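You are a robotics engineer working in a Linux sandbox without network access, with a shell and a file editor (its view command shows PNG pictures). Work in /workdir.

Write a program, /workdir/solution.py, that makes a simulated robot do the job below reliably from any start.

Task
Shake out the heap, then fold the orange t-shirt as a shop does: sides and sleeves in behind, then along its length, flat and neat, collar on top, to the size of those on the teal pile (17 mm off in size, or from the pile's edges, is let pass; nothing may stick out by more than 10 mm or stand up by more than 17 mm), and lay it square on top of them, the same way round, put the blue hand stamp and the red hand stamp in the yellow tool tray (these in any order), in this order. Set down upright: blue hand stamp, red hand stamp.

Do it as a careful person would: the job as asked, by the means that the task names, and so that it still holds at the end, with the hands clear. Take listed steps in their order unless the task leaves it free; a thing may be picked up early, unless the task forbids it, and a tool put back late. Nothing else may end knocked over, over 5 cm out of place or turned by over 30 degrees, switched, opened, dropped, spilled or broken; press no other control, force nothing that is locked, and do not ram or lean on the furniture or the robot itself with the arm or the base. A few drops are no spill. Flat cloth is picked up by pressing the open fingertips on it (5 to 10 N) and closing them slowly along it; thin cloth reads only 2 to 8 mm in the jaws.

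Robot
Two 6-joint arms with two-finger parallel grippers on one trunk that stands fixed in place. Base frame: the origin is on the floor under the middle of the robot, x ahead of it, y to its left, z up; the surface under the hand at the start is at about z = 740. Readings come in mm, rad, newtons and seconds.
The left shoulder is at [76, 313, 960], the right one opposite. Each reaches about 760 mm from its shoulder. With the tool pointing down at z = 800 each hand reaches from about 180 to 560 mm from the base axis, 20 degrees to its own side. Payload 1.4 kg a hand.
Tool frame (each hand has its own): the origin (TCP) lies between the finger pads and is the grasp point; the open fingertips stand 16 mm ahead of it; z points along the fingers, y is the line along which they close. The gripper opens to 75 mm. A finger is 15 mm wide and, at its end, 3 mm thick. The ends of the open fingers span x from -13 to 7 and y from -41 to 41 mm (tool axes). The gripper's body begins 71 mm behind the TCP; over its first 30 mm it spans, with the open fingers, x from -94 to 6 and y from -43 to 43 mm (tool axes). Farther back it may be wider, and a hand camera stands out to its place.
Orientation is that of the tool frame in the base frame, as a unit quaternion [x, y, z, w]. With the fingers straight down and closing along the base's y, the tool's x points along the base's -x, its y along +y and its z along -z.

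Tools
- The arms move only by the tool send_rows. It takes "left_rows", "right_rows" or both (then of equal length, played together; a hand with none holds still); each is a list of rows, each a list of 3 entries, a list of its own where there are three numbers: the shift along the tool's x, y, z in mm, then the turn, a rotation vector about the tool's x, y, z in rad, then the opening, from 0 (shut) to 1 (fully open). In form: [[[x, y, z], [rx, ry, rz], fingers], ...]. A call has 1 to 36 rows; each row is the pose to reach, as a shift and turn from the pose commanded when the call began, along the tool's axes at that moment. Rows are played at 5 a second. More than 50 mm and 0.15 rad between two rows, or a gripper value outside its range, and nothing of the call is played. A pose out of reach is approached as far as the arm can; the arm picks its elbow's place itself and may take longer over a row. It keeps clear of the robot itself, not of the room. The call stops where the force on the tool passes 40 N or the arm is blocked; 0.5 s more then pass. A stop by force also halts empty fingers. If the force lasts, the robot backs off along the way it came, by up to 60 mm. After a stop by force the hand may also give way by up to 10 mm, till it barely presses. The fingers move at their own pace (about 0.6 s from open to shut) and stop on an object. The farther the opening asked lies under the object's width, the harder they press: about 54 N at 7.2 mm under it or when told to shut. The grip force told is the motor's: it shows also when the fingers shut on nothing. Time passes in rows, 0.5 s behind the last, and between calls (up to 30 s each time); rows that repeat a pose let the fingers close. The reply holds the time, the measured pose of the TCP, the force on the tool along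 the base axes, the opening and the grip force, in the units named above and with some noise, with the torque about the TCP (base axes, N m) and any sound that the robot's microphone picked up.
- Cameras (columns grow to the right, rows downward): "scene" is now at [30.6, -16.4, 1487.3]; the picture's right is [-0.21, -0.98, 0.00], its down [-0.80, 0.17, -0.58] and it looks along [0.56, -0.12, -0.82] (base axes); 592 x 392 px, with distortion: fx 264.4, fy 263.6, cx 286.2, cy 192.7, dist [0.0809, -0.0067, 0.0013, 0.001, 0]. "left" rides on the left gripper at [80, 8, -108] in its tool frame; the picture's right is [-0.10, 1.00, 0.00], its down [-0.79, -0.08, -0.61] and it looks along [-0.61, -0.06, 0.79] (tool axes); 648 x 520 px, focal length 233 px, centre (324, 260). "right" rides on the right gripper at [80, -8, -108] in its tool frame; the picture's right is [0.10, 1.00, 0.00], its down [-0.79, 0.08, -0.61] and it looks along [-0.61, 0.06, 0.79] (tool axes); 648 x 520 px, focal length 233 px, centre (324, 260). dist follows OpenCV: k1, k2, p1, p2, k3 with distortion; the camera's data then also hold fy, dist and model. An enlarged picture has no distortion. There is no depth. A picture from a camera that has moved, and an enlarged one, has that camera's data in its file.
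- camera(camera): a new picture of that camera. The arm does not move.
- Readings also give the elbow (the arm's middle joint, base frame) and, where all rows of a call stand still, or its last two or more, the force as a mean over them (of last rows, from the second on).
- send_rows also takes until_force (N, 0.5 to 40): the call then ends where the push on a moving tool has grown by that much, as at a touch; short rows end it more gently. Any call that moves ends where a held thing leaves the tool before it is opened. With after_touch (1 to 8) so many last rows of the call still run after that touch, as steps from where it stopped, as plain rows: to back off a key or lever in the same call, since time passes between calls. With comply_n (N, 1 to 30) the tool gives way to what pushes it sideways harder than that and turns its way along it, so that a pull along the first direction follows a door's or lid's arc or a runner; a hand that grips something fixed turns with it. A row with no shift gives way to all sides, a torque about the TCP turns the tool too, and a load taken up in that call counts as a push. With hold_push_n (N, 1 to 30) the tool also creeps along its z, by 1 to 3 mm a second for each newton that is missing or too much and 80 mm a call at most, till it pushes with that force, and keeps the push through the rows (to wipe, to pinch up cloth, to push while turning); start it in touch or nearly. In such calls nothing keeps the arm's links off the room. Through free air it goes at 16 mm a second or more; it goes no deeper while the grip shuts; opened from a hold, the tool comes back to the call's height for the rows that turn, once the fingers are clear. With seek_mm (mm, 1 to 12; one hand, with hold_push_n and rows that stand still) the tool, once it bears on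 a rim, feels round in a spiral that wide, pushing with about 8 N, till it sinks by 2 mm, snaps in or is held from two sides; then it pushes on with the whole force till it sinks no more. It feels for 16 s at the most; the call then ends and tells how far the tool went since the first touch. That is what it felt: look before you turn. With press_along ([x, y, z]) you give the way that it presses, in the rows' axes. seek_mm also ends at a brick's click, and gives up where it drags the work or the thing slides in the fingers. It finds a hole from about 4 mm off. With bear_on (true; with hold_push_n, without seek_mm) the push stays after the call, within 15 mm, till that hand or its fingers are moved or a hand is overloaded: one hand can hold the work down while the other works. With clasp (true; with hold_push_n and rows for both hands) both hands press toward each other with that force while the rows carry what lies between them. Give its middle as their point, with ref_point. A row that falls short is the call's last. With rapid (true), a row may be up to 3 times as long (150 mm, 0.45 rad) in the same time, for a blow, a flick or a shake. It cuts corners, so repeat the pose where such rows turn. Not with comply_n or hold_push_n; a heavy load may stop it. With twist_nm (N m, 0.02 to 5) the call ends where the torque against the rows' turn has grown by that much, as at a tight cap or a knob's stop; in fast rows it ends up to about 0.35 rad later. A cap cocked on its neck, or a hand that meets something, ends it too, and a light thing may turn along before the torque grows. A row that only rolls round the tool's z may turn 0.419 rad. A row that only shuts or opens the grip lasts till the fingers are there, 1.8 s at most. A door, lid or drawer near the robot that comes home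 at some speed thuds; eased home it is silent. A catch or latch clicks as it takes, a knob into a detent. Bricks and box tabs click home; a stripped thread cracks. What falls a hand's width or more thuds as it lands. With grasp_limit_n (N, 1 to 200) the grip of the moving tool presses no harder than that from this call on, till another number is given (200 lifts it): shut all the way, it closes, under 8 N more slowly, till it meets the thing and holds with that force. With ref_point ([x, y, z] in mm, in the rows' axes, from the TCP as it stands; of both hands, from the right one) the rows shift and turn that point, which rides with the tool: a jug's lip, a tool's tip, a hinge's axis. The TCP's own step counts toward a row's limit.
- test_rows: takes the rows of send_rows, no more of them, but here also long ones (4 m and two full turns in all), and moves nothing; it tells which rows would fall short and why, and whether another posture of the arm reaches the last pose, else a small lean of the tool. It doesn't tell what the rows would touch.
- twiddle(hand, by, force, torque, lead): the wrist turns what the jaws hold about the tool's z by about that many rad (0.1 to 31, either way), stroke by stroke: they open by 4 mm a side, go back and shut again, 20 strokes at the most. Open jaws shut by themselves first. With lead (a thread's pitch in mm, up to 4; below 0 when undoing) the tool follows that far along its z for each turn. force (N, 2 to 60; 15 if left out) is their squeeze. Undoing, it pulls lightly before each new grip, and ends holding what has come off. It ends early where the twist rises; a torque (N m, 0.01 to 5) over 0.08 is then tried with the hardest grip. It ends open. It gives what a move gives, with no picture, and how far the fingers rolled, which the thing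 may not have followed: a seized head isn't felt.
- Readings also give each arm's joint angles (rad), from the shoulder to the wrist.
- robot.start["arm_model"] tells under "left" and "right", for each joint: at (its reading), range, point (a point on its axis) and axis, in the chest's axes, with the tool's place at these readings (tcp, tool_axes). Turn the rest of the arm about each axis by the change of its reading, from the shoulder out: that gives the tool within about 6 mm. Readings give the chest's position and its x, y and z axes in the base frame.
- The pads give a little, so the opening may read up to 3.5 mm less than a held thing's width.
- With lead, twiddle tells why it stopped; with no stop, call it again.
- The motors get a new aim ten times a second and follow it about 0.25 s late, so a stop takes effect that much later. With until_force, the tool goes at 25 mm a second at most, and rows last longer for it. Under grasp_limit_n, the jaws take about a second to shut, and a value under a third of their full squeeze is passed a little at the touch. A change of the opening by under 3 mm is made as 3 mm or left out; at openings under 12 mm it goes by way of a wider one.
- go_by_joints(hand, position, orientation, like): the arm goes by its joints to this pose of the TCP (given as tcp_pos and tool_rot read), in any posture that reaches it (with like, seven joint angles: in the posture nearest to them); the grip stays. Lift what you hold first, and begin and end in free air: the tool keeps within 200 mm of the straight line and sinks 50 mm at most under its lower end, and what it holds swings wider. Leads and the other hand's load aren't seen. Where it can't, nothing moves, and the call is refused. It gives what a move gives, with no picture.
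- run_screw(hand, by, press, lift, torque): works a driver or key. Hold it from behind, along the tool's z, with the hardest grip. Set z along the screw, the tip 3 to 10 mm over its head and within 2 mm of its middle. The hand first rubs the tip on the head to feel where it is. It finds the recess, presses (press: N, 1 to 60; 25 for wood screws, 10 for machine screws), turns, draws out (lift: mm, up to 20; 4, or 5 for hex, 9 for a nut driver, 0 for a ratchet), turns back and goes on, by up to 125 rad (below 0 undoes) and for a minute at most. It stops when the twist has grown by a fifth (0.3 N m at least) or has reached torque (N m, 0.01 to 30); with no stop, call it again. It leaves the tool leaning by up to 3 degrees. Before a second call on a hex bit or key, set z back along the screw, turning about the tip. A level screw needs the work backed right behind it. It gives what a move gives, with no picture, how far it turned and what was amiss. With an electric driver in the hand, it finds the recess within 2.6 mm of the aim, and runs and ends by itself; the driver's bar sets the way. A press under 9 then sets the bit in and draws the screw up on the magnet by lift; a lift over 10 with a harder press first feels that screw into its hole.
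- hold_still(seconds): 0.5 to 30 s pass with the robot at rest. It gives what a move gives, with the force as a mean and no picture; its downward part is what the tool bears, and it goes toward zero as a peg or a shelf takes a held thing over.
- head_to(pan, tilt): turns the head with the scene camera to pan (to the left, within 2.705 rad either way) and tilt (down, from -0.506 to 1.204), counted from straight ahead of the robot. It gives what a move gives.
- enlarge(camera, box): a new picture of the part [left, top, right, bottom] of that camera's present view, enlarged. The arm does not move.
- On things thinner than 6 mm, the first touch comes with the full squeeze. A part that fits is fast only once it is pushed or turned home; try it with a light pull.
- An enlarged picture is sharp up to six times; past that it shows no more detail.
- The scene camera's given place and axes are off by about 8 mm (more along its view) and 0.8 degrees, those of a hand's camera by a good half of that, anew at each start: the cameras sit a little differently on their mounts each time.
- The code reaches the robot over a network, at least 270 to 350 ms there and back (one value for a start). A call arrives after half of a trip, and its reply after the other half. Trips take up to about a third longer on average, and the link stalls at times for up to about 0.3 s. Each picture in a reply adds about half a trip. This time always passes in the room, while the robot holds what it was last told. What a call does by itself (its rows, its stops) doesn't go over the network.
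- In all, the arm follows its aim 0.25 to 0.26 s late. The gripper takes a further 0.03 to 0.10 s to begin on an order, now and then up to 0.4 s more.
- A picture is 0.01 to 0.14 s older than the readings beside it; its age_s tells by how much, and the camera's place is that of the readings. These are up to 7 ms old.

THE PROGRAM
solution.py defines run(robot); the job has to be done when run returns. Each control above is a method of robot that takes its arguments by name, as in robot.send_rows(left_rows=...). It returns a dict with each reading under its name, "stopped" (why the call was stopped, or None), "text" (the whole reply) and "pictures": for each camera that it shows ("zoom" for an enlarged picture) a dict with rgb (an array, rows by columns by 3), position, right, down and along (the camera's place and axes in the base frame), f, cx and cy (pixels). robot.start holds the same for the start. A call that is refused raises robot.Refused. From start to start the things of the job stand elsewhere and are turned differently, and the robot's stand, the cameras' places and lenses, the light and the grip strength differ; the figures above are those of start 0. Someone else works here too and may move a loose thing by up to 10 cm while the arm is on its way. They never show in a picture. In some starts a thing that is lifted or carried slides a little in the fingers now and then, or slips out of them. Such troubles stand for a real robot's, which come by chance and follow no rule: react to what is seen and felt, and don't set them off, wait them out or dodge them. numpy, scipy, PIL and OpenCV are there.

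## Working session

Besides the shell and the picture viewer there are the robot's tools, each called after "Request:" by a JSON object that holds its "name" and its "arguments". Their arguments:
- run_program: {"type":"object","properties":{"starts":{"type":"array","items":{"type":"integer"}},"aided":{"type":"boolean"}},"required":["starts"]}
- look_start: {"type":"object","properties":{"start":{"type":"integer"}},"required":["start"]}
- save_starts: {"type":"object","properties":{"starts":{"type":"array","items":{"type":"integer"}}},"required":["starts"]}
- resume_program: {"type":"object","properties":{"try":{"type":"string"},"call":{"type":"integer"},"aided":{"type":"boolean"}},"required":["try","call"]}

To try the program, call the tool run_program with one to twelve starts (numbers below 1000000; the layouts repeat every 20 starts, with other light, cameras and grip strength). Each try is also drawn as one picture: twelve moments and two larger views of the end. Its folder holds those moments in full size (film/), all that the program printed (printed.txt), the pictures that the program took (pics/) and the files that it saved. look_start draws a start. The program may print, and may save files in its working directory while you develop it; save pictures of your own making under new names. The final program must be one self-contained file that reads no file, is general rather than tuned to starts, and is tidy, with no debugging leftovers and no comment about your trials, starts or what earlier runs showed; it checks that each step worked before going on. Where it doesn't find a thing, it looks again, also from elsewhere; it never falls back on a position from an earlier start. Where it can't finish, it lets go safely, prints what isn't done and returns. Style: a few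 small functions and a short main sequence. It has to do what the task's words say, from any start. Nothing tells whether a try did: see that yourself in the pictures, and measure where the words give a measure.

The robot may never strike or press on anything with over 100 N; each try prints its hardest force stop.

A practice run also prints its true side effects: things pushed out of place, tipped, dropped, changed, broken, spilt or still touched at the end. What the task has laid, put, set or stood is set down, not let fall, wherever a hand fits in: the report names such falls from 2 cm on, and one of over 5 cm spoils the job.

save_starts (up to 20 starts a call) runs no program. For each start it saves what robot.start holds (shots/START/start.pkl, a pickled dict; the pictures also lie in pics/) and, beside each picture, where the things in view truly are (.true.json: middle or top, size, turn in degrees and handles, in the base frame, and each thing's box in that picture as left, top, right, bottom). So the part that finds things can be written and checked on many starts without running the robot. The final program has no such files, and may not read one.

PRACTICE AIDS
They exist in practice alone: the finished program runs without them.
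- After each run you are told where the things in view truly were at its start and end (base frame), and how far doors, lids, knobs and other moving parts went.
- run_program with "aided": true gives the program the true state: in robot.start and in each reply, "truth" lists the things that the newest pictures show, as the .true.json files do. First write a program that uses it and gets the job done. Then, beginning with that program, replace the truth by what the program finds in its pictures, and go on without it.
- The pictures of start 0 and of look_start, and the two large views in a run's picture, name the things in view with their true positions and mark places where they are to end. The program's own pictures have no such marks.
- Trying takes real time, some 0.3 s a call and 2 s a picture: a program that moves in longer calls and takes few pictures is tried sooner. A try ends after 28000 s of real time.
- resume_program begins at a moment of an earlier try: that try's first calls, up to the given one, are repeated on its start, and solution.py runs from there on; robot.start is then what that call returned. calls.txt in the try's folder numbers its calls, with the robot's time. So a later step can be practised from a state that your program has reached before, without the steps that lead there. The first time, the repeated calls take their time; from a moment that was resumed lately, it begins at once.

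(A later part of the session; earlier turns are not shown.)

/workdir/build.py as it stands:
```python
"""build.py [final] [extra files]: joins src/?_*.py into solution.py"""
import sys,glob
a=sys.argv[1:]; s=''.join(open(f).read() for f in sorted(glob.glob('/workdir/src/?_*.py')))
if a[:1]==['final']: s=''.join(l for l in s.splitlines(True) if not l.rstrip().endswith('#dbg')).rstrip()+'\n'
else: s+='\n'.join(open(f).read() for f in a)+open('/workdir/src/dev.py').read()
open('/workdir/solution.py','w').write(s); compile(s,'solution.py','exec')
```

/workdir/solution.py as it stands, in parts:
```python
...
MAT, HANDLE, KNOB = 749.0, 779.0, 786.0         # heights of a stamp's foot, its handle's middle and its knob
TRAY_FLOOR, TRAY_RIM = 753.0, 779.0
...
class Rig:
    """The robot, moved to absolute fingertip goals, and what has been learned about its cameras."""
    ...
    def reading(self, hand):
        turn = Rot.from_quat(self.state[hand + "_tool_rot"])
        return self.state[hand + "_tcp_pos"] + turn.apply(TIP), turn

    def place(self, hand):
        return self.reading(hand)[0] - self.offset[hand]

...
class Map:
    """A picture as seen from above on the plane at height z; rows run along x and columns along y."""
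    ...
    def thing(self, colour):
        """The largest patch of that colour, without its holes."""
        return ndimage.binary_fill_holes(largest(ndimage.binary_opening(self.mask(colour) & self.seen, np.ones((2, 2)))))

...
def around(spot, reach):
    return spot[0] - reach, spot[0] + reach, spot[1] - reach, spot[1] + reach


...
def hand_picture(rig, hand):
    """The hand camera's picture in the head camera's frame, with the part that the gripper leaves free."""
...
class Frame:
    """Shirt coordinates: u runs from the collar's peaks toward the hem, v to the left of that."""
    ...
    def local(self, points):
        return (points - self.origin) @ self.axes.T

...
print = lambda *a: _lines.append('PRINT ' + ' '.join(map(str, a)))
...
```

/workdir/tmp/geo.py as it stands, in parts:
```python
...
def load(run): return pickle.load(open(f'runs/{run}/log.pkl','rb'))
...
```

View /workdir/tmp/s.png

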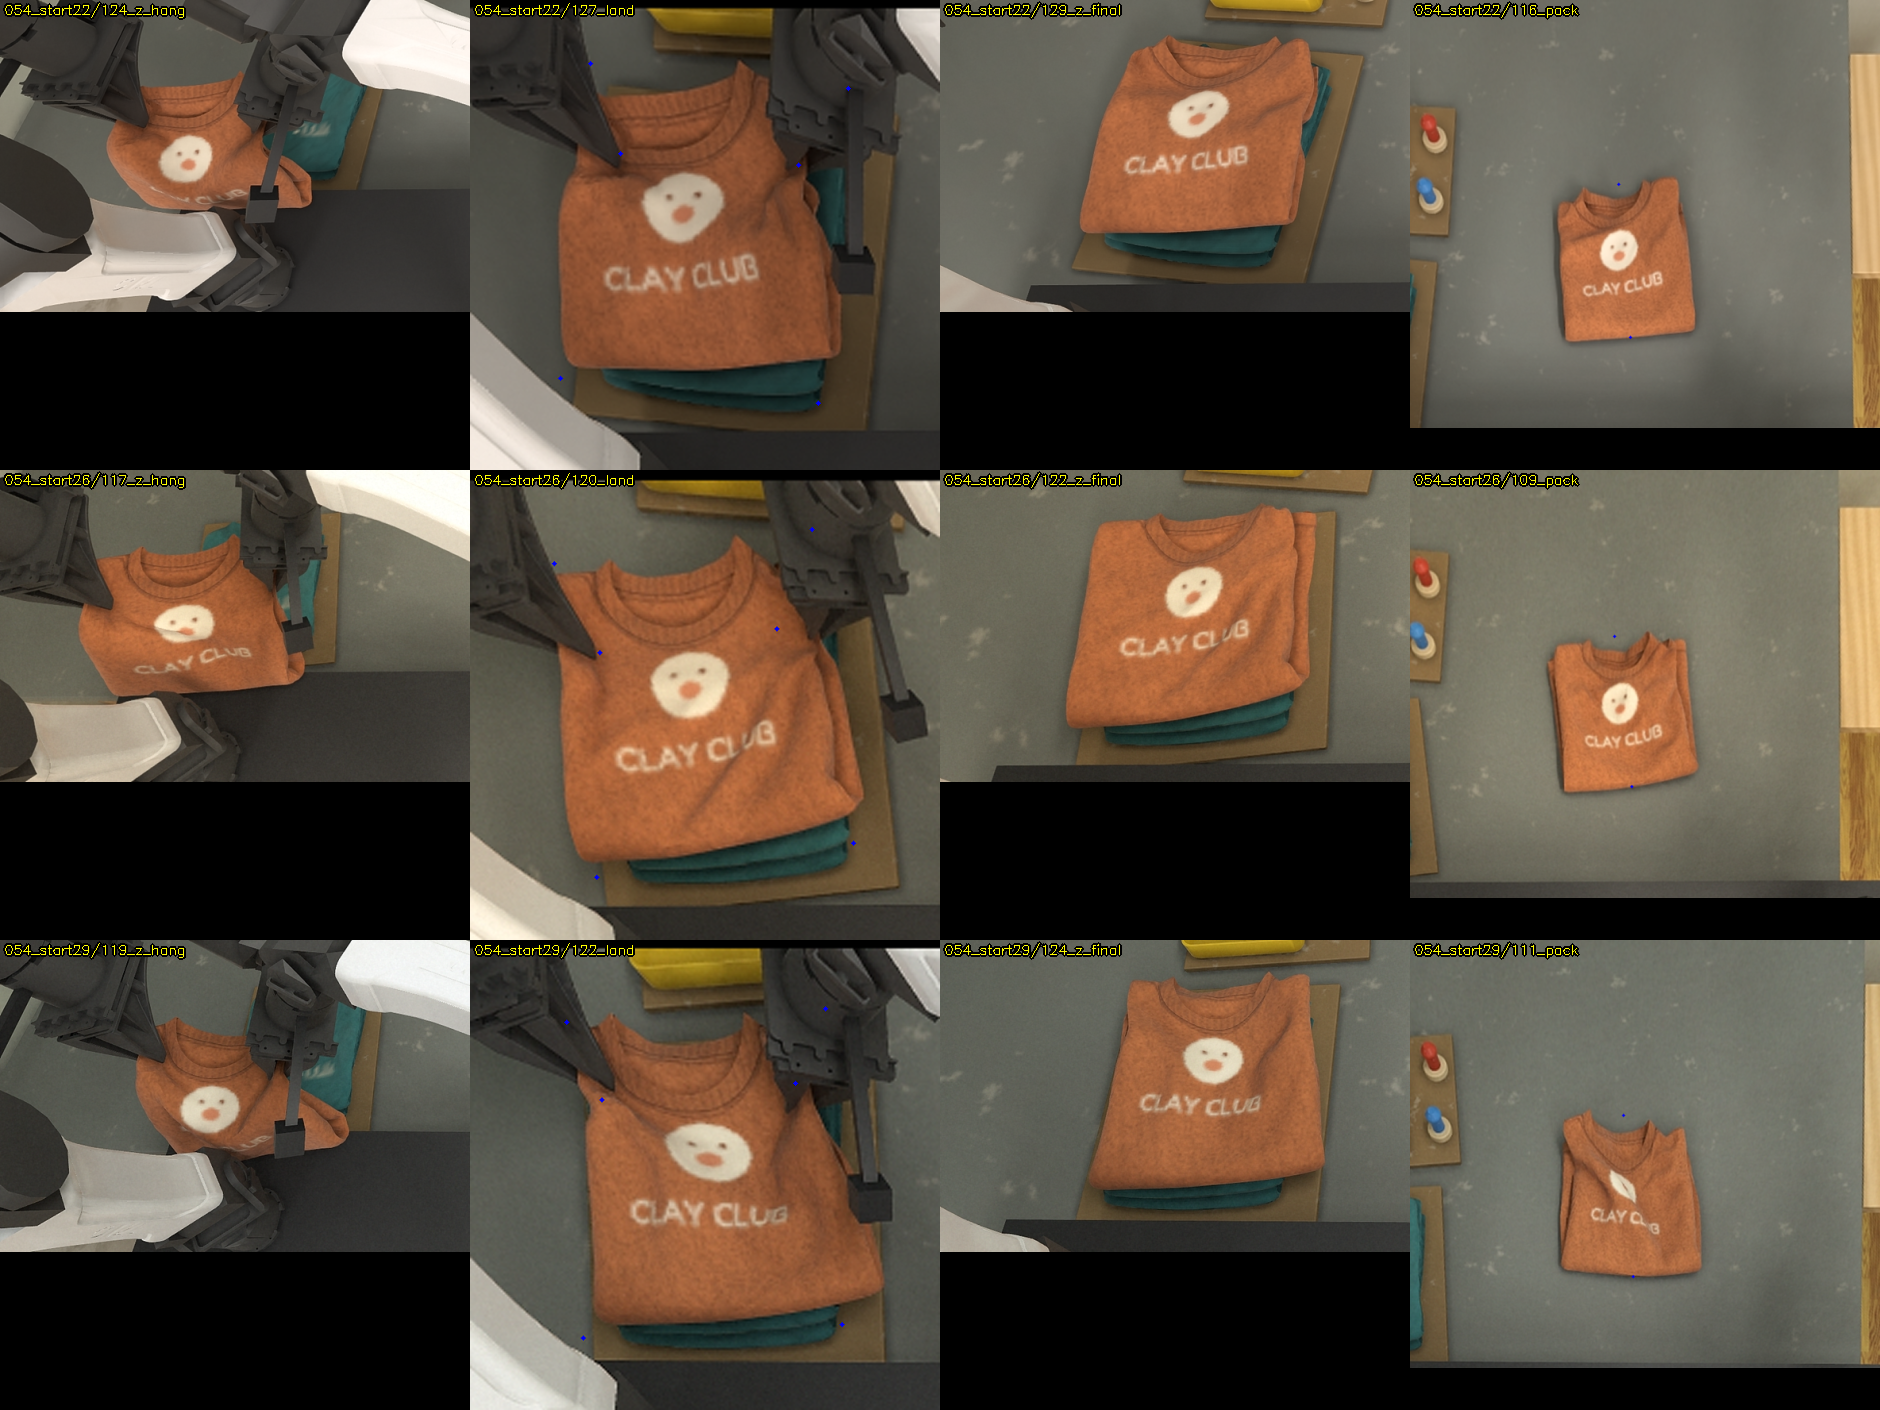

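```bash
cd /workdir && cp -r src tmp/src_054 && cat > tmp/traytest.py <<'E'
import re,glob,numpy as np,pickle,sys,cv2
sys.path.insert(0,'/workdir'); import solution as S
from solution import *
np.set_printoptions(precision=0,suppress=True,linewidth=200)
import builtins; print=builtins.print
TRAY=(170,130)
def fit_tray(picture, near):
    foot, rim = (Map(picture, around(near, 240), z) for z in (MAT, TRAY_RIM))
    vote = ((2 * (foot.thing("yellow") & rim.thing("yellow")) - 1) * (foot.seen & rim.seen)).astype(np.float32)
    cells, best = (np.moveaxis(np.indices((145, 145)), 0, -1) - 72) * Map.CELL, (-1, None)
    for angle in np.arange(-1.5, 1.6, 0.06):
        inside = (np.abs(Frame(0, angle).local(cells)) < np.divide(TRAY, 2)-3).all(-1)
        _, score, _, (column, row) = cv2.minMaxLoc(cv2.matchTemplate(vote, inside.astype(np.float32), cv2.TM_CCORR))
        best = max(best, (score / inside.sum(), Frame(rim.xy[row + 72, column + 72], angle)), key=lambda found: found[0])
    return best
class R: pass
for d in sorted(glob.glob('runs/054_*')):
    L=pickle.load(open(f'{d}/log.pkl','rb')); RR=pickle.load(open(f'{d}/rig.pkl','rb')); n=0; first=None
    for i,(name,o) in enumerate(L):
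        if name not in ('camera','enlarge','start'): n+=1; state=o
        for t in o.get('truth') or []:
            if t['name']=='yellow tool tray': T=t
        if name=='camera' and 'left' in o['pictures'] and 12<state['left_finger_gap']<26 and state['left_tcp_pos'][1]>270:
            rig=Rig.__new__(Rig); vars(rig).update(pickle.loads(RR[n])[0]); rig.state=state; rig.call=lambda *a,**k:o
            p=hand_picture(rig,'left'); s,f=fit_tray(p,rig.place('left')[:2]); z=rig.reading('left')[1].apply([0,0,1])
            print(d[-7:],i,'hand',rig.place('left'),f'lean {np.arccos(-z[2]):.2f}','hand-tray',rig.place('left')[:2]-T['centre'][:2],'est-true',f.origin-T['centre'][:2],f'ang {f.angle-np.radians(T["yaw"]+90):.2f} score {s:.2f}')
    print('   stamp hover err',[np.round(np.array(m[0].split(),float)+np.array(m[1].split(),float)-np.array(m[2].split(',')[:2],float)).tolist() for m in re.findall(r'stamp \w+ \[([^\]]*)\] \[([^\]]*)\] .*\] \[([^\]]*)\]\n(?:[^\n]*\n){2}\s+felt',open(d+'/log.txt').read())])
E
python3 tmp/traytest.py
```

```text
start13 151 hand [548. 363. 833.] lean 0.11 hand-tray [-27.   0.] est-true [ 4. -1.] ang 0.00 score 0.35
   stamp hover err [[8.0, -2.0], [4.0, -4.0]]
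start19 295 hand [637. 329. 833.] lean 0.45 hand-tray [47. -9.] est-true [19.  8.] ang -0.05 score 0.70
start19 297 hand [615. 350. 826.] lean 0.41 hand-tray [25. 12.] est-true [11.  9.] ang 0.01 score 0.68
start19 299 hand [576. 352. 824.] lean 0.40 hand-tray [-14.  14.] est-true [8. 8.] ang -0.05 score 0.50
start19 316 hand [564. 343. 823.] lean 0.17 hand-tray [-26.   5.] est-true [12.  3.] ang -0.05 score 0.30
   stamp hover err [[19.0, -1.0], [10.0, -3.0]]
start20 173 hand [645. 334. 817.] lean 0.46 hand-tray [44. -7.] est-true [-3. -1.] ang 0.04 score 0.57
start20 175 hand [604. 339. 814.] lean 0.38 hand-tray [ 3. -2.] est-true [-3. -0.] ang -0.02 score 0.57
start20 177 hand [565. 342. 820.] lean 0.40 hand-tray [-36.   1.] est-true [-2. -2.] ang 0.04 score 0.32
start20 198 hand [575. 346. 832.] lean 0.21 hand-tray [-26.   5.] est-true [-2. -3.] ang 0.04 score 0.27
   stamp hover err [[-2.0, -0.0], [-2.0, -0.0]]
start21 132 hand [617. 362. 833.] lean 0.37 hand-tray [42. -1.] est-true [-0.  0.] ang 0.00 score 0.59
start21 134 hand [581. 364. 828.] lean 0.30 hand-tray [6. 1.] est-true [-1.  1.] ang 0.00 score 0.59
start21 136 hand [534. 365. 830.] lean 0.30 hand-tray [-41.   2.] est-true [1. 0.] ang 0.00 score 0.23
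start21 154 hand [529. 354. 822.] lean 0.09 hand-tray [ -5. -74.] est-true [22. 58.] ang 0.70 score 1.00
   stamp hover err [[1.0, -3.0], [1.0, 1.0]]
start22 150 hand [590. 336. 826.] lean 0.33 hand-tray [10.  1.] est-true [-2.  3.] ang -0.05 score 0.65
start22 152 hand [551. 336. 828.] lean 0.34 hand-tray [-29.   1.] est-true [-1.  1.] ang -0.05 score 0.38
start22 175 hand [545. 337. 822.] lean 0.07 hand-tray [-35.   2.] est-true [-1. -4.] ang -0.05 score 0.22
   stamp hover err [[-0.0, -0.0], [0.0, -2.0]]
start23 142 hand [625. 358. 820.] lean 0.40 hand-tray [45. -2.] est-true [8. 4.] ang -0.02 score 0.59
start23 144 hand [582. 359. 822.] lean 0.37 hand-tray [ 2. -1.] est-true [2. 2.] ang -0.02 score 0.57
start23 146 hand [550. 360. 822.] lean 0.37 hand-tray [-30.  -0.] est-true [2. 1.] ang -0.02 score 0.33
start23 166 hand [550. 359. 827.] lean 0.11 hand-tray [-30.  -1.] est-true [ 3. -1.] ang -0.02 score 0.22
   stamp hover err [[9.0, 0.0], [5.0, -4.0]]
start24 285 hand [657. 338. 819.] lean 0.51 hand-tray [ 47. -17.] est-true [ 8. -1.] ang 0.02 score 0.55
start24 287 hand [623. 350. 818.] lean 0.38 hand-tray [13. -5.] est-true [3. 1.] ang 0.02 score 0.58
start24 289 hand [581. 360. 821.] lean 0.37 hand-tray [-29.   5.] est-true [4. 2.] ang 0.02 score 0.33
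start24 309 hand [585. 357. 826.] lean 0.25 hand-tray [-25.   2.] est-true [4. 2.] ang 0.02 score 0.25
   stamp hover err [[8.0, -6.0], [4.0, -3.0]]
start26 141 hand [636. 328. 826.] lean 0.43 hand-tray [46. -5.] est-true [-2. -0.] ang 0.03 score 0.53
start26 143 hand [599. 331. 822.] lean 0.35 hand-tray [ 9. -2.] est-true [-14.  -2.] ang 0.09 score 0.57
start26 145 hand [548. 338. 831.] lean 0.37 hand-tray [-42.   5.] est-true [-2.  2.] ang 0.03 score 0.27
start26 167 hand [559. 335. 835.] lean 0.15 hand-tray [-31.   2.] est-true [-3.  2.] ang 0.03 score 0.20
   stamp hover err [[1.0, -3.0], [1.0, -1.0]]
start29 156 hand [541. 336. 828.] lean 0.07 hand-tray [-23.  -7.] est-true [8. 2.] ang -0.07 score 0.32
   stamp hover err [[21.0, -4.0], [11.0, -4.0]]
start32 116 hand [618. 350. 827.] lean 0.38 hand-tray [35. -1.] est-true [-7.  5.] ang -0.08 score 0.56
start32 118 hand [577. 358. 824.] lean 0.33 hand-tray [-6.  7.] est-true [-3.  1.] ang -0.08 score 0.51
start32 133 hand [552. 360. 835.] lean 0.13 hand-tray [-31.   9.] est-true [-4. -5.] ang -0.08 score 0.38
   stamp hover err [[-1.0, 2.0], [-1.0, 0.0]]
start35 165 hand [594. 363. 823.] lean 0.29 hand-tray [-27.  12.] est-true [ 1. -2.] ang 0.02 score 0.43
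   stamp hover err [[3.0, -4.0], [1.0, -1.0]]
start38 102 hand [620. 349. 810.] lean 0.39 hand-tray [44.  2.] est-true [ 7. -3.] ang 0.01 score 0.58
start38 104 hand [569. 343. 812.] lean 0.40 hand-tray [-7. -4.] est-true [4. 2.] ang 0.01 score 0.46
start38 120 hand [553. 341. 837.] lean 0.14 hand-tray [-23.  -6.] est-true [1. 2.] ang 0.01 score 0.35
   stamp hover err [[7.0, -5.0], [4.0, -3.0]]
```

```bash
cd /workdir && wc -l src/*.py exp/e3.py build.py && cat src/a_core.py
```

```text
  264 src/a_core.py
  262 src/b_see.py
  239 src/c_shake.py
  154 src/d_fold.py
   63 src/dev.py
   95 src/e_stamps.py
   17 src/f_main.py
   31 exp/e3.py
    6 build.py
 1131 total
"""Shake out the orange t-shirt, fold it, lay it on the teal pile and stand both stamps in the tray.

Lengths are in mm. Places are those of the fingertips, in the base frame as the head camera sees it.
"""
import contextlib
import copy
from collections import namedtuple

import cv2
import numpy as np
from scipy import ndimage, optimize, stats
from scipy.spatial.transform import Rotation as Rot

SIDE = {"left": 1, "right": -1}
SHOULDER = {"left": np.array([60.0, 300, 960]), "right": np.array([60.0, -300, 960])}
TIP = np.array([-2.0, 0, 16])                   # fingertips in the tool frame
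CAMERA = np.array([80.0, 0, -108])              # hand camera in the tool frame
OPEN = 75.0
TABLE, CLOTH, PILE_TOP = 740.0, 744.0, 790.0    # heights
MAT, HANDLE, KNOB = 749.0, 779.0, 786.0         # heights of a stamp's foot, its handle's middle and its knob
TRAY_FLOOR, TRAY_RIM = 753.0, 779.0
PACK = (229, 189)                               # length and width of a folded shirt
PILE_LAYERS, PILE_AREA = (759, 782), 36100      # heights of the pile's two shirts, area that both cover
WORK_AREA = (170, 790, -420, 260)               # x from, x to, y from, y to
STOCK_AREA = (170, 790, 60, 580)
WHOLE_TABLE = (170, 900, -420, 800)

Goal = namedtuple("Goal", "place turn gap", defaults=(None, None, None))
REST = {"rows": 1}


class Mishap(Exception):
    """A step did not come out as it should."""


def vec(*parts):
    return np.hstack(parts).astype(float)


def unit(v):
    return np.asarray(v, float) / np.linalg.norm(v)


def along(angle):
    return vec(np.cos(angle), np.sin(angle))


def bearing(v):
    return np.arctan2(v[1], v[0])


def leftward(v):
    return vec(-v[1], v[0])


# ---------------------------------------------------------------- what the arms can reach

def leaning(v):
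    """Rotation that swings fingers which point down toward v, by |v| rad."""
    return Rot.from_rotvec([v[1], -v[0], 0])


def down(yaw=0.0, lean=(0, 0)):
    return leaning(lean) * Rot.from_euler("z", yaw) * Rot.from_euler("y", np.pi)


def outward(hand, place):
    return unit(place[:2] - SHOULDER[hand][:2])


def posture(hand, place, turn):
    """The room (rad) left to the nearest joint limit, and the places of elbow and wrist joints."""
    x, y, z = turn.as_matrix().T
    wrist = place - 42 * x - 182.4 * z
    out = vec(outward(hand, wrist), 0)
    side = vec(leftward(out), 0)
    pitch = np.arctan2(z @ out, -z[2])
    knuckle = wrist - 73.7 * (np.sin(pitch) * out - vec(0, 0, np.cos(pitch)))
    root = SHOULDER[hand] + 20 * out
    far, high = (knuckle - root) @ out, (knuckle - root)[2]
    span, upper, fore = np.hypot(far, high), 264.0, 252.2
    bend = np.pi + 0.24 - np.arccos(np.clip((upper**2 + fore**2 - span**2) / (2 * upper * fore), -1, 1))
    lift = np.arctan2(far, high) - np.arccos(np.clip((upper**2 + span**2 - fore**2) / (2 * upper * span), -1, 1))
    level = side - z * (z @ side)
    room = min((514 - span) / 200, 2.0 - abs(bearing(out)), lift + 1.536, 2.06 - lift, 3.054 - bend,
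               1.536 - abs(np.pi - pitch - lift - bend), 1.536 - abs(np.arcsin(np.clip(z @ side, -1, 1))),
               2.06 - abs(np.arctan2(level @ x, level @ y)))
    return room, (root + upper * (np.sin(lift) * out + vec(0, 0, np.cos(lift))), knuckle, wrist)


def reachable(hand, place, turn, room=0.04):
    """The turn, leaned away from the shoulder no more than the arm needs to get there."""
    out, best = outward(hand, place), (-9, turn)
    for lean in np.arange(0, 1.9, 0.02):
        leaned = leaning(lean * out) * turn
        left = posture(hand, place, leaned)[0]
        if left > room:
            return leaned
        best = max(best, (left, leaned), key=lambda option: option[0])
    return best[1]


def pressing(hand, place, turn, force=8.0):
    """How far beyond a place the soft joints have to aim, to press down on it with that force and not slide."""
    elbow, knuckle, wrist = posture(hand, place, turn)[1]
    side = vec(leftward(outward(hand, wrist)), 0)
    joints = ((0.003, SHOULDER[hand], (0, 0, 1)), (0.011, SHOULDER[hand], side), (0.024, knuckle, side), (0.064, wrist, unit(wrist - knuckle)))
    swings = [(give / 1000, np.cross(axis, place - pivot)) for give, pivot, axis in joints]
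    return -force * sum(give * swing[2] * swing for give, swing in swings) - (0, 0, 2)


def hand_clearance(place, turn):
    """Distance of gripper and hand camera from the robot's base plate and the table."""
    parts = np.array([(*CAMERA, 16), (6, 54, -69, 0), (6, -54, -69, 0), (-94, 43, -71, 0),
                      (-94, -43, -71, 0), (-44, 0, -130, 30), (-44, 0, -166, 30)], float)
    x, _, z = (place + turn.apply(parts[:, :3] - TIP)).T
    return (np.minimum(np.maximum(x - 175, z - 853), z - TABLE) - parts[:, 3]).min()


def arm_clearance(left, right):
    """Distance between the two arms, each given as (place, turn)."""
    def links(hand, place, turn):
        x, _, z = turn.as_matrix().T
        elbow, knuckle, wrist = posture(hand, place, turn)[1]
        palm = place - 42 * x - 95 * z
        ends = np.array([(elbow, knuckle), (knuckle, wrist), (wrist, palm), (palm, place - 25 * z),
                         (place + 82 * x - 124 * z, place + 30 * x - 110 * z)])
        return ends[:, :1] + (ends[:, 1:] - ends[:, :1]) * np.linspace(0, 1, 8)[:, None]
    radius = vec(75, 85, 60, 25, 30)
    apart = links("left", *left)[:, None, :, None] - links("right", *right)[None, :, None, :]
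    return (np.linalg.norm(apart, axis=-1).min((2, 3)) - radius[:, None] - radius).min()


def pinch_options(hand, spot, line, dip):
    """Ways (cost, turn) to stand both fingertips on the table, closing as nearly as may be along the line."""
    place, facing, options = vec(spot, TABLE), bearing(outward(hand, spot)), []
    for skew in np.arange(-1.5, 1.51, 0.1):
        outer = along(bearing(line) + skew)
        yaw = facing + (bearing(outer) - facing) % np.pi - np.pi / 2
        for lean in (0, 0.25, -0.25, 0.5, -0.5, 0.7):
            turn = reachable(hand, place, down(yaw, lean * along(yaw) - dip * outer), 0.08)
            jaw, clear = turn.apply([0, 1, 0]), hand_clearance(place, turn)
            if posture(hand, place, turn)[0] > 0.07 and abs(jaw[2] * np.sign(jaw[:2] @ outer) + dip) < 0.07 and clear > 5:
                options.append((abs(skew) + 0.3 * abs(lean) + 0.02 * max(0, 30 - clear), turn))
    if not options:
        raise Mishap("the cloth lies out of reach")
    return sorted(options, key=lambda option: option[0])[:30]


def pinch_turns(spots, dip):
    """For {hand: (spot, closing line)} the turns {hand: turn} that keep the arms apart."""
    options = {hand: pinch_options(hand, *spots[hand], dip) for hand in spots}
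    if len(spots) == 1:
        return {hand: options[hand][0][1] for hand in spots}
    left, right = (vec(spots[hand][0], CLOTH + 60) for hand in SIDE)
    _, *turns = min(((a + b + 0.04 * max(0, 25 - arm_clearance((left, one), (right, two))), one, two)
                     for a, one in options["left"] for b, two in options["right"]), key=lambda pair: pair[0])
    return dict(zip(SIDE, turns))


# ---------------------------------------------------------------- moving

def blend(a, b, share):
    return Goal(a.place + (b.place - a.place) * share,
                a.turn * Rot.from_rotvec((a.turn.inv() * b.turn).as_rotvec() * share), b.gap)


def row_count(a, b, step, swing):
    return max(int(np.ceil(max(np.linalg.norm(a[hand].place - b[hand].place) / step,
                               (a[hand].turn.inv() * b[hand].turn).magnitude() / swing, 1e-6))) for hand in a)


class Rig:
    """The robot, moved to absolute fingertip goals, and what has been learned about its cameras."""

    def __init__(self, robot):
        self.robot, self.state = robot, robot.start
        self.offset = {hand: np.zeros(3) for hand in SIDE}      # arm readings less head camera's view
        self.mount = {hand: np.zeros(3) for hand in SIDE}       # error of a hand camera's place
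        self.nearer = 0.0                                       # error of the head camera's place along its view
        self.grey = {}                                          # each camera's colour of grey
        self.aim = {hand: Goal(*self.reading(hand), OPEN) for hand in SIDE}
        self.wish = {hand: self.aim[hand].turn for hand in SIDE}

    def call(self, name, **arguments):
        reply = getattr(self.robot, name)(**arguments)
        if "left_tcp_pos" in reply:
            self.state = reply
        return reply

    def reading(self, hand):
        turn = Rot.from_quat(self.state[hand + "_tool_rot"])
        return self.state[hand + "_tcp_pos"] + turn.apply(TIP), turn

    def place(self, hand):
        return self.reading(hand)[0] - self.offset[hand]

    def goal(self, hand):
        return self.aim[hand].place - self.offset[hand]

    def gap(self, hand):
        return self.state[hand + "_finger_gap"]

    def shifted(self, shift, hands=SIDE, **pace):
        return {**{hand: Goal(self.goal(hand) + shift) for hand in hands}, **pace}

    def plan(self, legs, hands, speed):
        now = {hand: self.aim[hand]._replace(turn=self.wish[hand]) for hand in hands}
        rows = [{hand: self.aim[hand] for hand in hands}]
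        for leg in legs:
            end = dict(now)
            for hand in set(leg) & set(hands):
                place, turn, gap = leg[hand]
                end[hand] = Goal(now[hand].place if place is None else place + self.offset[hand],
                                 now[hand].turn if turn is None else turn, now[hand].gap if gap is None else gap)
            count = max(leg.get("rows", 1), row_count(now, end, leg.get("step", 46), 0.145 * speed))
            for i in range(1, count + 1):
                row = {hand: blend(now[hand], end[hand], i / count) for hand in hands}
                row = {hand: goal._replace(turn=reachable(hand, *goal[:2])) for hand, goal in row.items()}
                last, parts = rows[-1], row_count(rows[-1], row, 47 * speed, 0.145 * speed)
                rows += [{hand: blend(last[hand], row[hand], (j + 1) / parts) for hand in hands} for j in range(parts)]
            now = end
        self.wish.update({hand: now[hand].turn for hand in hands})
        return rows[1:]

    def move(self, *legs, **options):
        """Goes through the legs: {hand: Goal}, with "step" (mm a row) or "rows" (at least) for the pace."""
        hands = [hand for hand in SIDE if any(hand in leg for leg in legs)]
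        rows = self.plan(legs, hands, 3 if options.get("rapid") else 1)
        for first in range(0, len(rows), 36):
            batch, arguments = rows[first:first + 36], {}
            for hand in hands:
                start, back = self.aim[hand].place, self.aim[hand].turn.inv()
                arguments[hand + "_rows"] = [
                    [(back.apply(place - turn.apply(TIP) - start) + TIP).tolist(),
                     (back * turn).as_rotvec().tolist(), gap / OPEN] for place, turn, gap in (row[hand] for row in batch)]
            reply = self.call("send_rows", **arguments, **options)
            self.aim.update(batch[-1])
            show(self, hands)  #dbg
            if reply["stopped"] or "out of reach" in reply["text"]:
                for hand in hands:
                    self.aim[hand] = Goal(*self.reading(hand), 0 if self.gap(hand) < 12 else self.gap(hand))
                    self.wish[hand] = self.aim[hand].turn
                raise Mishap(f"a move was cut short ({reply['stopped'] or 'out of reach'})")

    def settle(self, places, axes=(1, 1, 1)):
        """Takes out the lag by which the soft joints come to rest off {hand: place}."""
        for _ in range(2):
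            miss = {hand: (place - self.place(hand)) * axes for hand, place in places.items()}
            leg = {hand: Goal(self.goal(hand) + 0.9 * miss[hand]) for hand in miss if np.linalg.norm(miss[hand]) > 3}
            if not leg:
                return
            self.move(leg, REST)


def parked(hand):
    place = vec(305, SIDE[hand] * 400, 965) if hand == "right" else vec(310, 540, 965)
    return Goal(place, down(bearing(outward(hand, place)), 0.3 * outward(hand, place)), OPEN)


def park(rig, hands=SIDE):
    rig.move({hand: parked(hand) for hand in hands})
```

```bash
cd /workdir && cat src/b_see.py
```

```text
# ---------------------------------------------------------------- seeing

COLOURS = {     # tests on log(red / green) and log(green / blue)
    "orange": lambda a, b: (a > 0.25) & (a > b) & (a < 0.9) & (b > 0.03),
    "teal": lambda a, b: (a < -0.25) & (b > -0.22) & (b < 0.15),
    "yellow": lambda a, b: (b > 0.9) & (a > 0) & (a < 0.45),
    "blue": lambda a, b: (a < -0.15) & (b < -0.25),
    "red": lambda a, b: (a > 0.45) & (b < 0.4 * a),
}


def log_colour(rgb):
    light = np.log(cv2.GaussianBlur(rgb.astype(np.float32), (0, 0), 0.8) + 4)
    return light[..., :2] - light[..., 1:], light[..., 1]


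def grey_of(rgb):
    tint, light = log_colour(rgb)
    return np.median(tint[(np.abs(tint).max(-1) < 0.25) & (light > np.percentile(light, 30))], 0)


def project(picture, points):
    ray = np.asarray(points, float) - picture["position"]
    depth = np.maximum(ray @ picture["along"], 1e-3)
    x, y = ray @ picture["right"] / depth, ray @ picture["down"] / depth
    if picture.get("dist") is not None:
        (k1, k2, p1, p2, k3), r = picture["dist"], x * x + y * y
        gain = 1 + k1 * r + k2 * r**2 + k3 * r**3
        x, y = x * gain + 2 * p1 * x * y + p2 * (r + 2 * x * x), y * gain + p1 * (r + 2 * y * y) + 2 * p2 * x * y
    return np.stack([picture["cx"] + picture["f"] * x, picture["cy"] + picture.get("fy", picture["f"]) * y], -1)


def largest(mask):
    count, labels, sizes, _ = cv2.connectedComponentsWithStats(mask.astype(np.uint8))
    return labels == 1 + sizes[1:, cv2.CC_STAT_AREA].argmax() if count > 1 else mask


class Map:
    """A picture as seen from above on the plane at height z; rows run along x and columns along y."""
    CELL = 1.5

    def __init__(self, picture, area, z):
        self.picture, self.origin, self.z = picture, vec(area[0], area[2]), z
        self.xy = np.stack(np.meshgrid(np.arange(*area[:2], self.CELL), np.arange(*area[2:], self.CELL), indexing="ij"), -1)
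        self.pixel = project(picture, np.dstack([self.xy, np.full(self.xy.shape[:2], z)])).astype(np.float32)
        self.seen = self.warp(picture.get("free", np.ones(picture["rgb"].shape[:2]))) > 0.5
        tint, light = log_colour(picture["rgb"])
        self.tint, self.light = np.moveaxis(tint - picture["grey"], -1, 0), self.warp(light)

    def warp(self, layer):
        return cv2.remap(layer.astype(np.float32), self.pixel, None, cv2.INTER_LINEAR)

    def mask(self, colour):
        return self.warp(COLOURS[colour](*self.tint)) > 0.5

    def thing(self, colour):
        """The largest patch of that colour, without its holes."""
        return ndimage.binary_fill_holes(largest(ndimage.binary_opening(self.mask(colour) & self.seen, np.ones((2, 2)))))

    def area(self, mask):
        return mask.sum() * self.CELL**2

    def sample(self, layer, points):
        cells = np.moveaxis((points - self.origin) / self.CELL, -1, 0)
        return ndimage.map_coordinates(layer.astype(np.float32), cells, order=1)

    def moved(self, shift):
        other = copy.copy(self)
        other.origin, other.xy, other.edge, other.middle = (part + shift for part in (self.origin, self.xy, self.edge, self.middle))
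        return other

    def outline(self, mask):
        contours = cv2.findContours(mask.astype(np.uint8), cv2.RETR_EXTERNAL, cv2.CHAIN_APPROX_NONE)[0]
        return self.origin + max(contours, key=len)[:, 0, ::-1] * self.CELL


def around(spot, reach):
    return spot[0] - reach, spot[0] + reach, spot[1] - reach, spot[1] + reach


def head_picture(rig, area, heights=(TABLE, PILE_TOP)):
    corners = project(rig.scene, [(x, y, z) for x in area[:2] for y in area[2:] for z in heights])
    size = vec(rig.scene["rgb"].shape[1::-1]) - 1
    box = vec(np.clip(corners.min(0), 0, size), np.clip(corners.max(0), 0, size)).astype(int).tolist()
    picture = rig.call("enlarge", camera="scene", box=box)["pictures"]["zoom"]
    return {**picture, "grey": rig.grey.get("scene"), "position": picture["position"] + rig.nearer * rig.scene["along"]}


def hand_picture(rig, hand):
    """The hand camera's picture in the head camera's frame, with the part that the gripper leaves free."""
    picture = rig.call("camera", camera=hand)["pictures"][hand]
    turn = rig.reading(hand)[1]
    picture = {**picture, "grey": rig.grey.get(hand), "free": np.ones(picture["rgb"].shape[:2], np.uint8),
               "position": picture["position"] + turn.apply(rig.mount[hand]) - rig.offset[hand]}
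    half = rig.gap(hand) / 2
    shapes = [[(x, side * (half + y), z) for x, y, z in ((8, -2, 19), (8, 7, 19), (-14, -2, 19), (12, -3, -72),
                                                         (12, 45, -72), (-40, -3, -72), (-40, 45, -72))] for side in (1, -1)]
    for shape in shapes:
        pixels = project(picture, rig.place(hand) + turn.apply(np.array(shape) - TIP))
        cv2.fillConvexPoly(picture["free"], cv2.convexHull(pixels.astype(np.int32)), 0)
    picture["free"][int(picture["cy"] + 0.3 * picture["f"]):] = 0
    return picture


def fingertip_pixel(picture, expected):
    """The point of the dark finger that reaches up into the picture near the expected pixel."""
    left, top = np.round(expected).astype(int) - 28
    patch = cv2.GaussianBlur(picture["rgb"].max(-1).astype(np.float32), (0, 0), 0.8)[top:top + 74, left:left + 57]
    rows, columns = np.nonzero(largest(patch < np.mean(np.percentile(patch, [8, 75]))))
    return vec(left + columns[rows <= rows.min() + 2].mean(), top + rows.min())


def calibrate_hand(rig, hand):
    """Sets the hand camera's place right by the two fingertips; False where they do not show clearly."""
    picture, turn = hand_picture(rig, hand), rig.reading(hand)[1]
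    rig.grey[hand] = grey_of(picture["rgb"][:int(picture["cy"])])
    tips = rig.place(hand) + turn.apply([vec(4, side * (rig.gap(hand) / 2 + 2.5), 16) - TIP for side in (1, -1)])
    seen = [fingertip_pixel(picture, pixel) for pixel in project(picture, tips)]
    fit = optimize.least_squares(lambda shift: (project(picture, tips - shift) - seen).ravel(), np.zeros(3))
    note("tips", hand, fit.x, fit.fun)  #dbg
    if np.abs(fit.fun).max() > 1.6 or np.linalg.norm(fit.x) > 22:
        return False
    rig.mount[hand] += turn.inv().apply(fit.x)
    return True


def aim_head(rig, pan):
    rig.call("head_to", pan=pan, tilt=1.05)
    rig.scene = rig.call("camera", camera="scene")["pictures"]["scene"]


def calibrate(rig):
    """Sets the hand cameras right over bare table, and the head camera's distance by the pile's known size."""
    hands = list(SIDE)
    for x, y in ((440, 0), (480, -50), (380, 30)):
        if hands:
            rig.move({hand: Goal(vec(x, y + (30 if hand == "left" else -200), 950), down(), OPEN) for hand in hands}, REST)
            hands = [hand for hand in hands if not calibrate_hand(rig, hand)]
    park(rig)
    aim_head(rig, 0.0)
    rig.grey["scene"] = grey_of(head_picture(rig, WORK_AREA)["rgb"])
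    pile = look(rig, "teal", PILE_LAYERS, STOCK_AREA)
    scale = np.sqrt(pile.area(pile.shape) / PILE_AREA)
    rig.nearer = np.clip((1 - 1 / scale) * (PILE_TOP - rig.scene["position"][2]) / rig.scene["along"][2], -60, 60)
    note("scale", f"{scale:.3f}", rig.nearer)  #dbg


def look(rig, colour="orange", heights=(CLOTH,), area=WORK_AREA, least=8000):
    """Map with the largest thing of a colour, cut to what it covers at all the heights; else it looks about."""
    for pan in (None, 0.4, -0.4, 0.0):
        if pan is not None:
            area = WHOLE_TABLE
            aim_head(rig, pan)
        picture = head_picture(rig, area)
        views = [Map(picture, area, z) for z in heights]
        view = views[-1]
        view.shape = np.logical_and.reduce([layer.thing(colour) for layer in views])
        if view.area(view.shape) > least:
            view.edge, view.middle = view.outline(view.shape), view.xy[view.shape].mean(0)
            return view
    raise Mishap(f"nothing {colour} is to be seen")


def shift_seen(rig, hand, view, spot, colour="orange", spread=28, reach=36):
    """How far from the head camera's view the hand camera sees the thing round the spot, and the share that differs."""
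    close = Map(hand_picture(rig, hand), around(spot, 2 * spread + reach), view.z)
    border = int(reach / Map.CELL)
    cells = close.xy[border:-border, border:-border]
    weight = np.exp(-((cells - spot)**2).sum(-1) / (2 * spread**2)).astype(np.float32)
    known = close.seen.astype(np.float32)
    agree = cv2.matchTemplate((2 * close.mask(colour).astype(np.float32) - 1) * known,
                              (2 * view.sample(view.shape, cells) - 1) * weight, cv2.TM_CCORR)
    total = cv2.matchTemplate(known, weight, cv2.TM_CCORR)
    differ = np.where(total > 0.3 * weight.sum(), 0.5 - 0.5 * agree / np.maximum(total, 1), 1)
    shifts = (np.moveaxis(np.indices(differ.shape), 0, -1) - border) * Map.CELL
    best = np.unravel_index((differ + 0.03 * (shifts**2).sum(-1) / reach**2).argmin(), differ.shape)
    note("register", hand, shifts[best], "differ", f"{differ[best]:.3f}", "offset", rig.offset[hand], "hand off spot", rig.place(hand)[:2] - spot - shifts[best])  #dbg
    draw(close, "reg" + hand[0], [spot + shifts[best], rig.place(hand)], [view.edge + shifts[best]], 2)  #dbg
    return shifts[best], differ[best]


def face_up(view):
    """Whether the line of white lettering shows beyond the round badge, as on a front with its hem farthest."""
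    redness, x = view.warp(view.tint[0]), view.xy[..., 0]
    white = ((np.abs(view.xy[..., 1] - view.middle[1]) < 90) & (x > view.edge[:, 0].min()) & (x < view.edge[:, 0].max())
             & (redness < 0.7 * np.median(redness[view.shape])) & (view.light > np.median(view.light[view.shape]) + 0.2))
    rows = np.flatnonzero(white.sum(1) > 4)
    note("lettering", len(rows) and white[rows[rows > rows[-1] - 20]].any(0).sum() * Map.CELL)  #dbg
    return len(rows) > 0 and white[rows[rows > rows[-1] - 20]].any(0).sum() * Map.CELL > 75


class Frame:
    """Shirt coordinates: u runs from the collar's peaks toward the hem, v to the left of that."""

    def __init__(self, origin, angle):
        self.origin, self.angle = origin, angle
        self.axes = np.array([along(angle), leftward(along(angle))])

    def at(self, u, v, *z):
        return vec(self.origin + vec(u, v) @ self.axes, *z)

    def local(self, points):
        return (points - self.origin) @ self.axes.T

    def span(self, edge, axis, stations):
        """Least and greatest u (axis 0) or v (axis 1) of an outline, at each station of the other coordinate."""
        points = self.local(edge)
        cuts = [points[np.abs(points[:, 1 - axis] - station) < 3, axis] for station in stations]
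        if any(len(cut) == 0 for cut in cuts):
            raise Mishap("the shirt does not lie as expected")
        return np.array([(cut.min(), cut.max()) for cut in cuts])

    def fitted(self, edge, stations):
        """This frame moved onto the outline: midway between its sides at the stations, and to its collar."""
        frame = self
        for _ in range(2):
            slope, middle = stats.theilslopes(frame.span(edge, 1, stations).mean(1), stations, method="joint")[:2]
            frame = Frame(frame.at(0, middle), frame.angle + np.arctan(slope))
            peaks = [frame.span(edge, 0, side * np.arange(30, 71, 5))[:, 0].min() for side in (1, -1)]
            frame = Frame(frame.at(np.mean(peaks), 0), frame.angle)
        return frame


def farthest(edge, near, direction, within):
    points = edge[np.linalg.norm(edge - near, axis=1) < within]
    if len(points) == 0:
        raise Mishap("the cloth is not where it was left")
    return points[points @ direction > (points @ direction).max() - 1.5].mean(0)


def find_hem(view):
    """The left and right corner and the outward normal of a far edge that is as long and square as the hem; or None."""
    best = (0.0, None, None)
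    deep, wide = np.meshgrid(np.arange(-72, 25, 6.0), np.arange(-180, 181, 6.0), indexing="ij")
    inside, outside = (deep < -10) & (np.abs(wide) < 142), (deep > 10) | (np.abs(wide) > 172)
    corner, points = 1 + 3 * (np.abs(wide) > 110), view.edge[::6]
    for first in points:
        for second in points[(np.abs(np.linalg.norm(points - first, axis=1) - 305) < 25) & (points[:, 1] < first[1] - 230)]:
            across = unit(first - second)
            cloth = view.sample(view.shape, (first + second) / 2 - deep[..., None] * leftward(across) + wide[..., None] * across)
            score = min(np.average(cloth[inside], weights=corner[inside]), 1 - np.average(cloth[outside], weights=corner[outside]))
            best = max(best, (score, first, second), key=lambda found: found[0])
    score, first, second = best
    note("hem score", f"{score:.3f}", first, second)  #dbg
    if score < 0.93:
        return None
    across = unit(first - second)
    out = -leftward(across)
    return farthest(view.edge, first, unit(out + across), 35), farthest(view.edge, second, unit(out - across), 35), out


def stitched(view, left, right, out):
    """Whether the dark line of the hem's seam runs along both halves of that edge, so that it is not tucked under."""
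    depth = np.arange(-45, 16.0)
    cuts = (left + (right - left) * np.linspace(0.08, 0.92, 60)[:, None])[:, None] + depth[:, None] * out
    cuts = cuts + ndimage.gaussian_filter1d(view.sample(view.shape, cuts).sum(1) - 45, 3, mode="nearest")[:, None, None] * out
    dip = view.sample(view.light, cuts) - (view.sample(view.light, cuts + 4 * out) + view.sample(view.light, cuts - 4 * out)) / 2
    halves = np.median(dip.reshape(2, 30, -1), 1)[:, (depth > -28) & (depth < -8)].min(1)
    note("stitch", (halves * 100).round())  #dbg
    return halves.max() < -0.035
```

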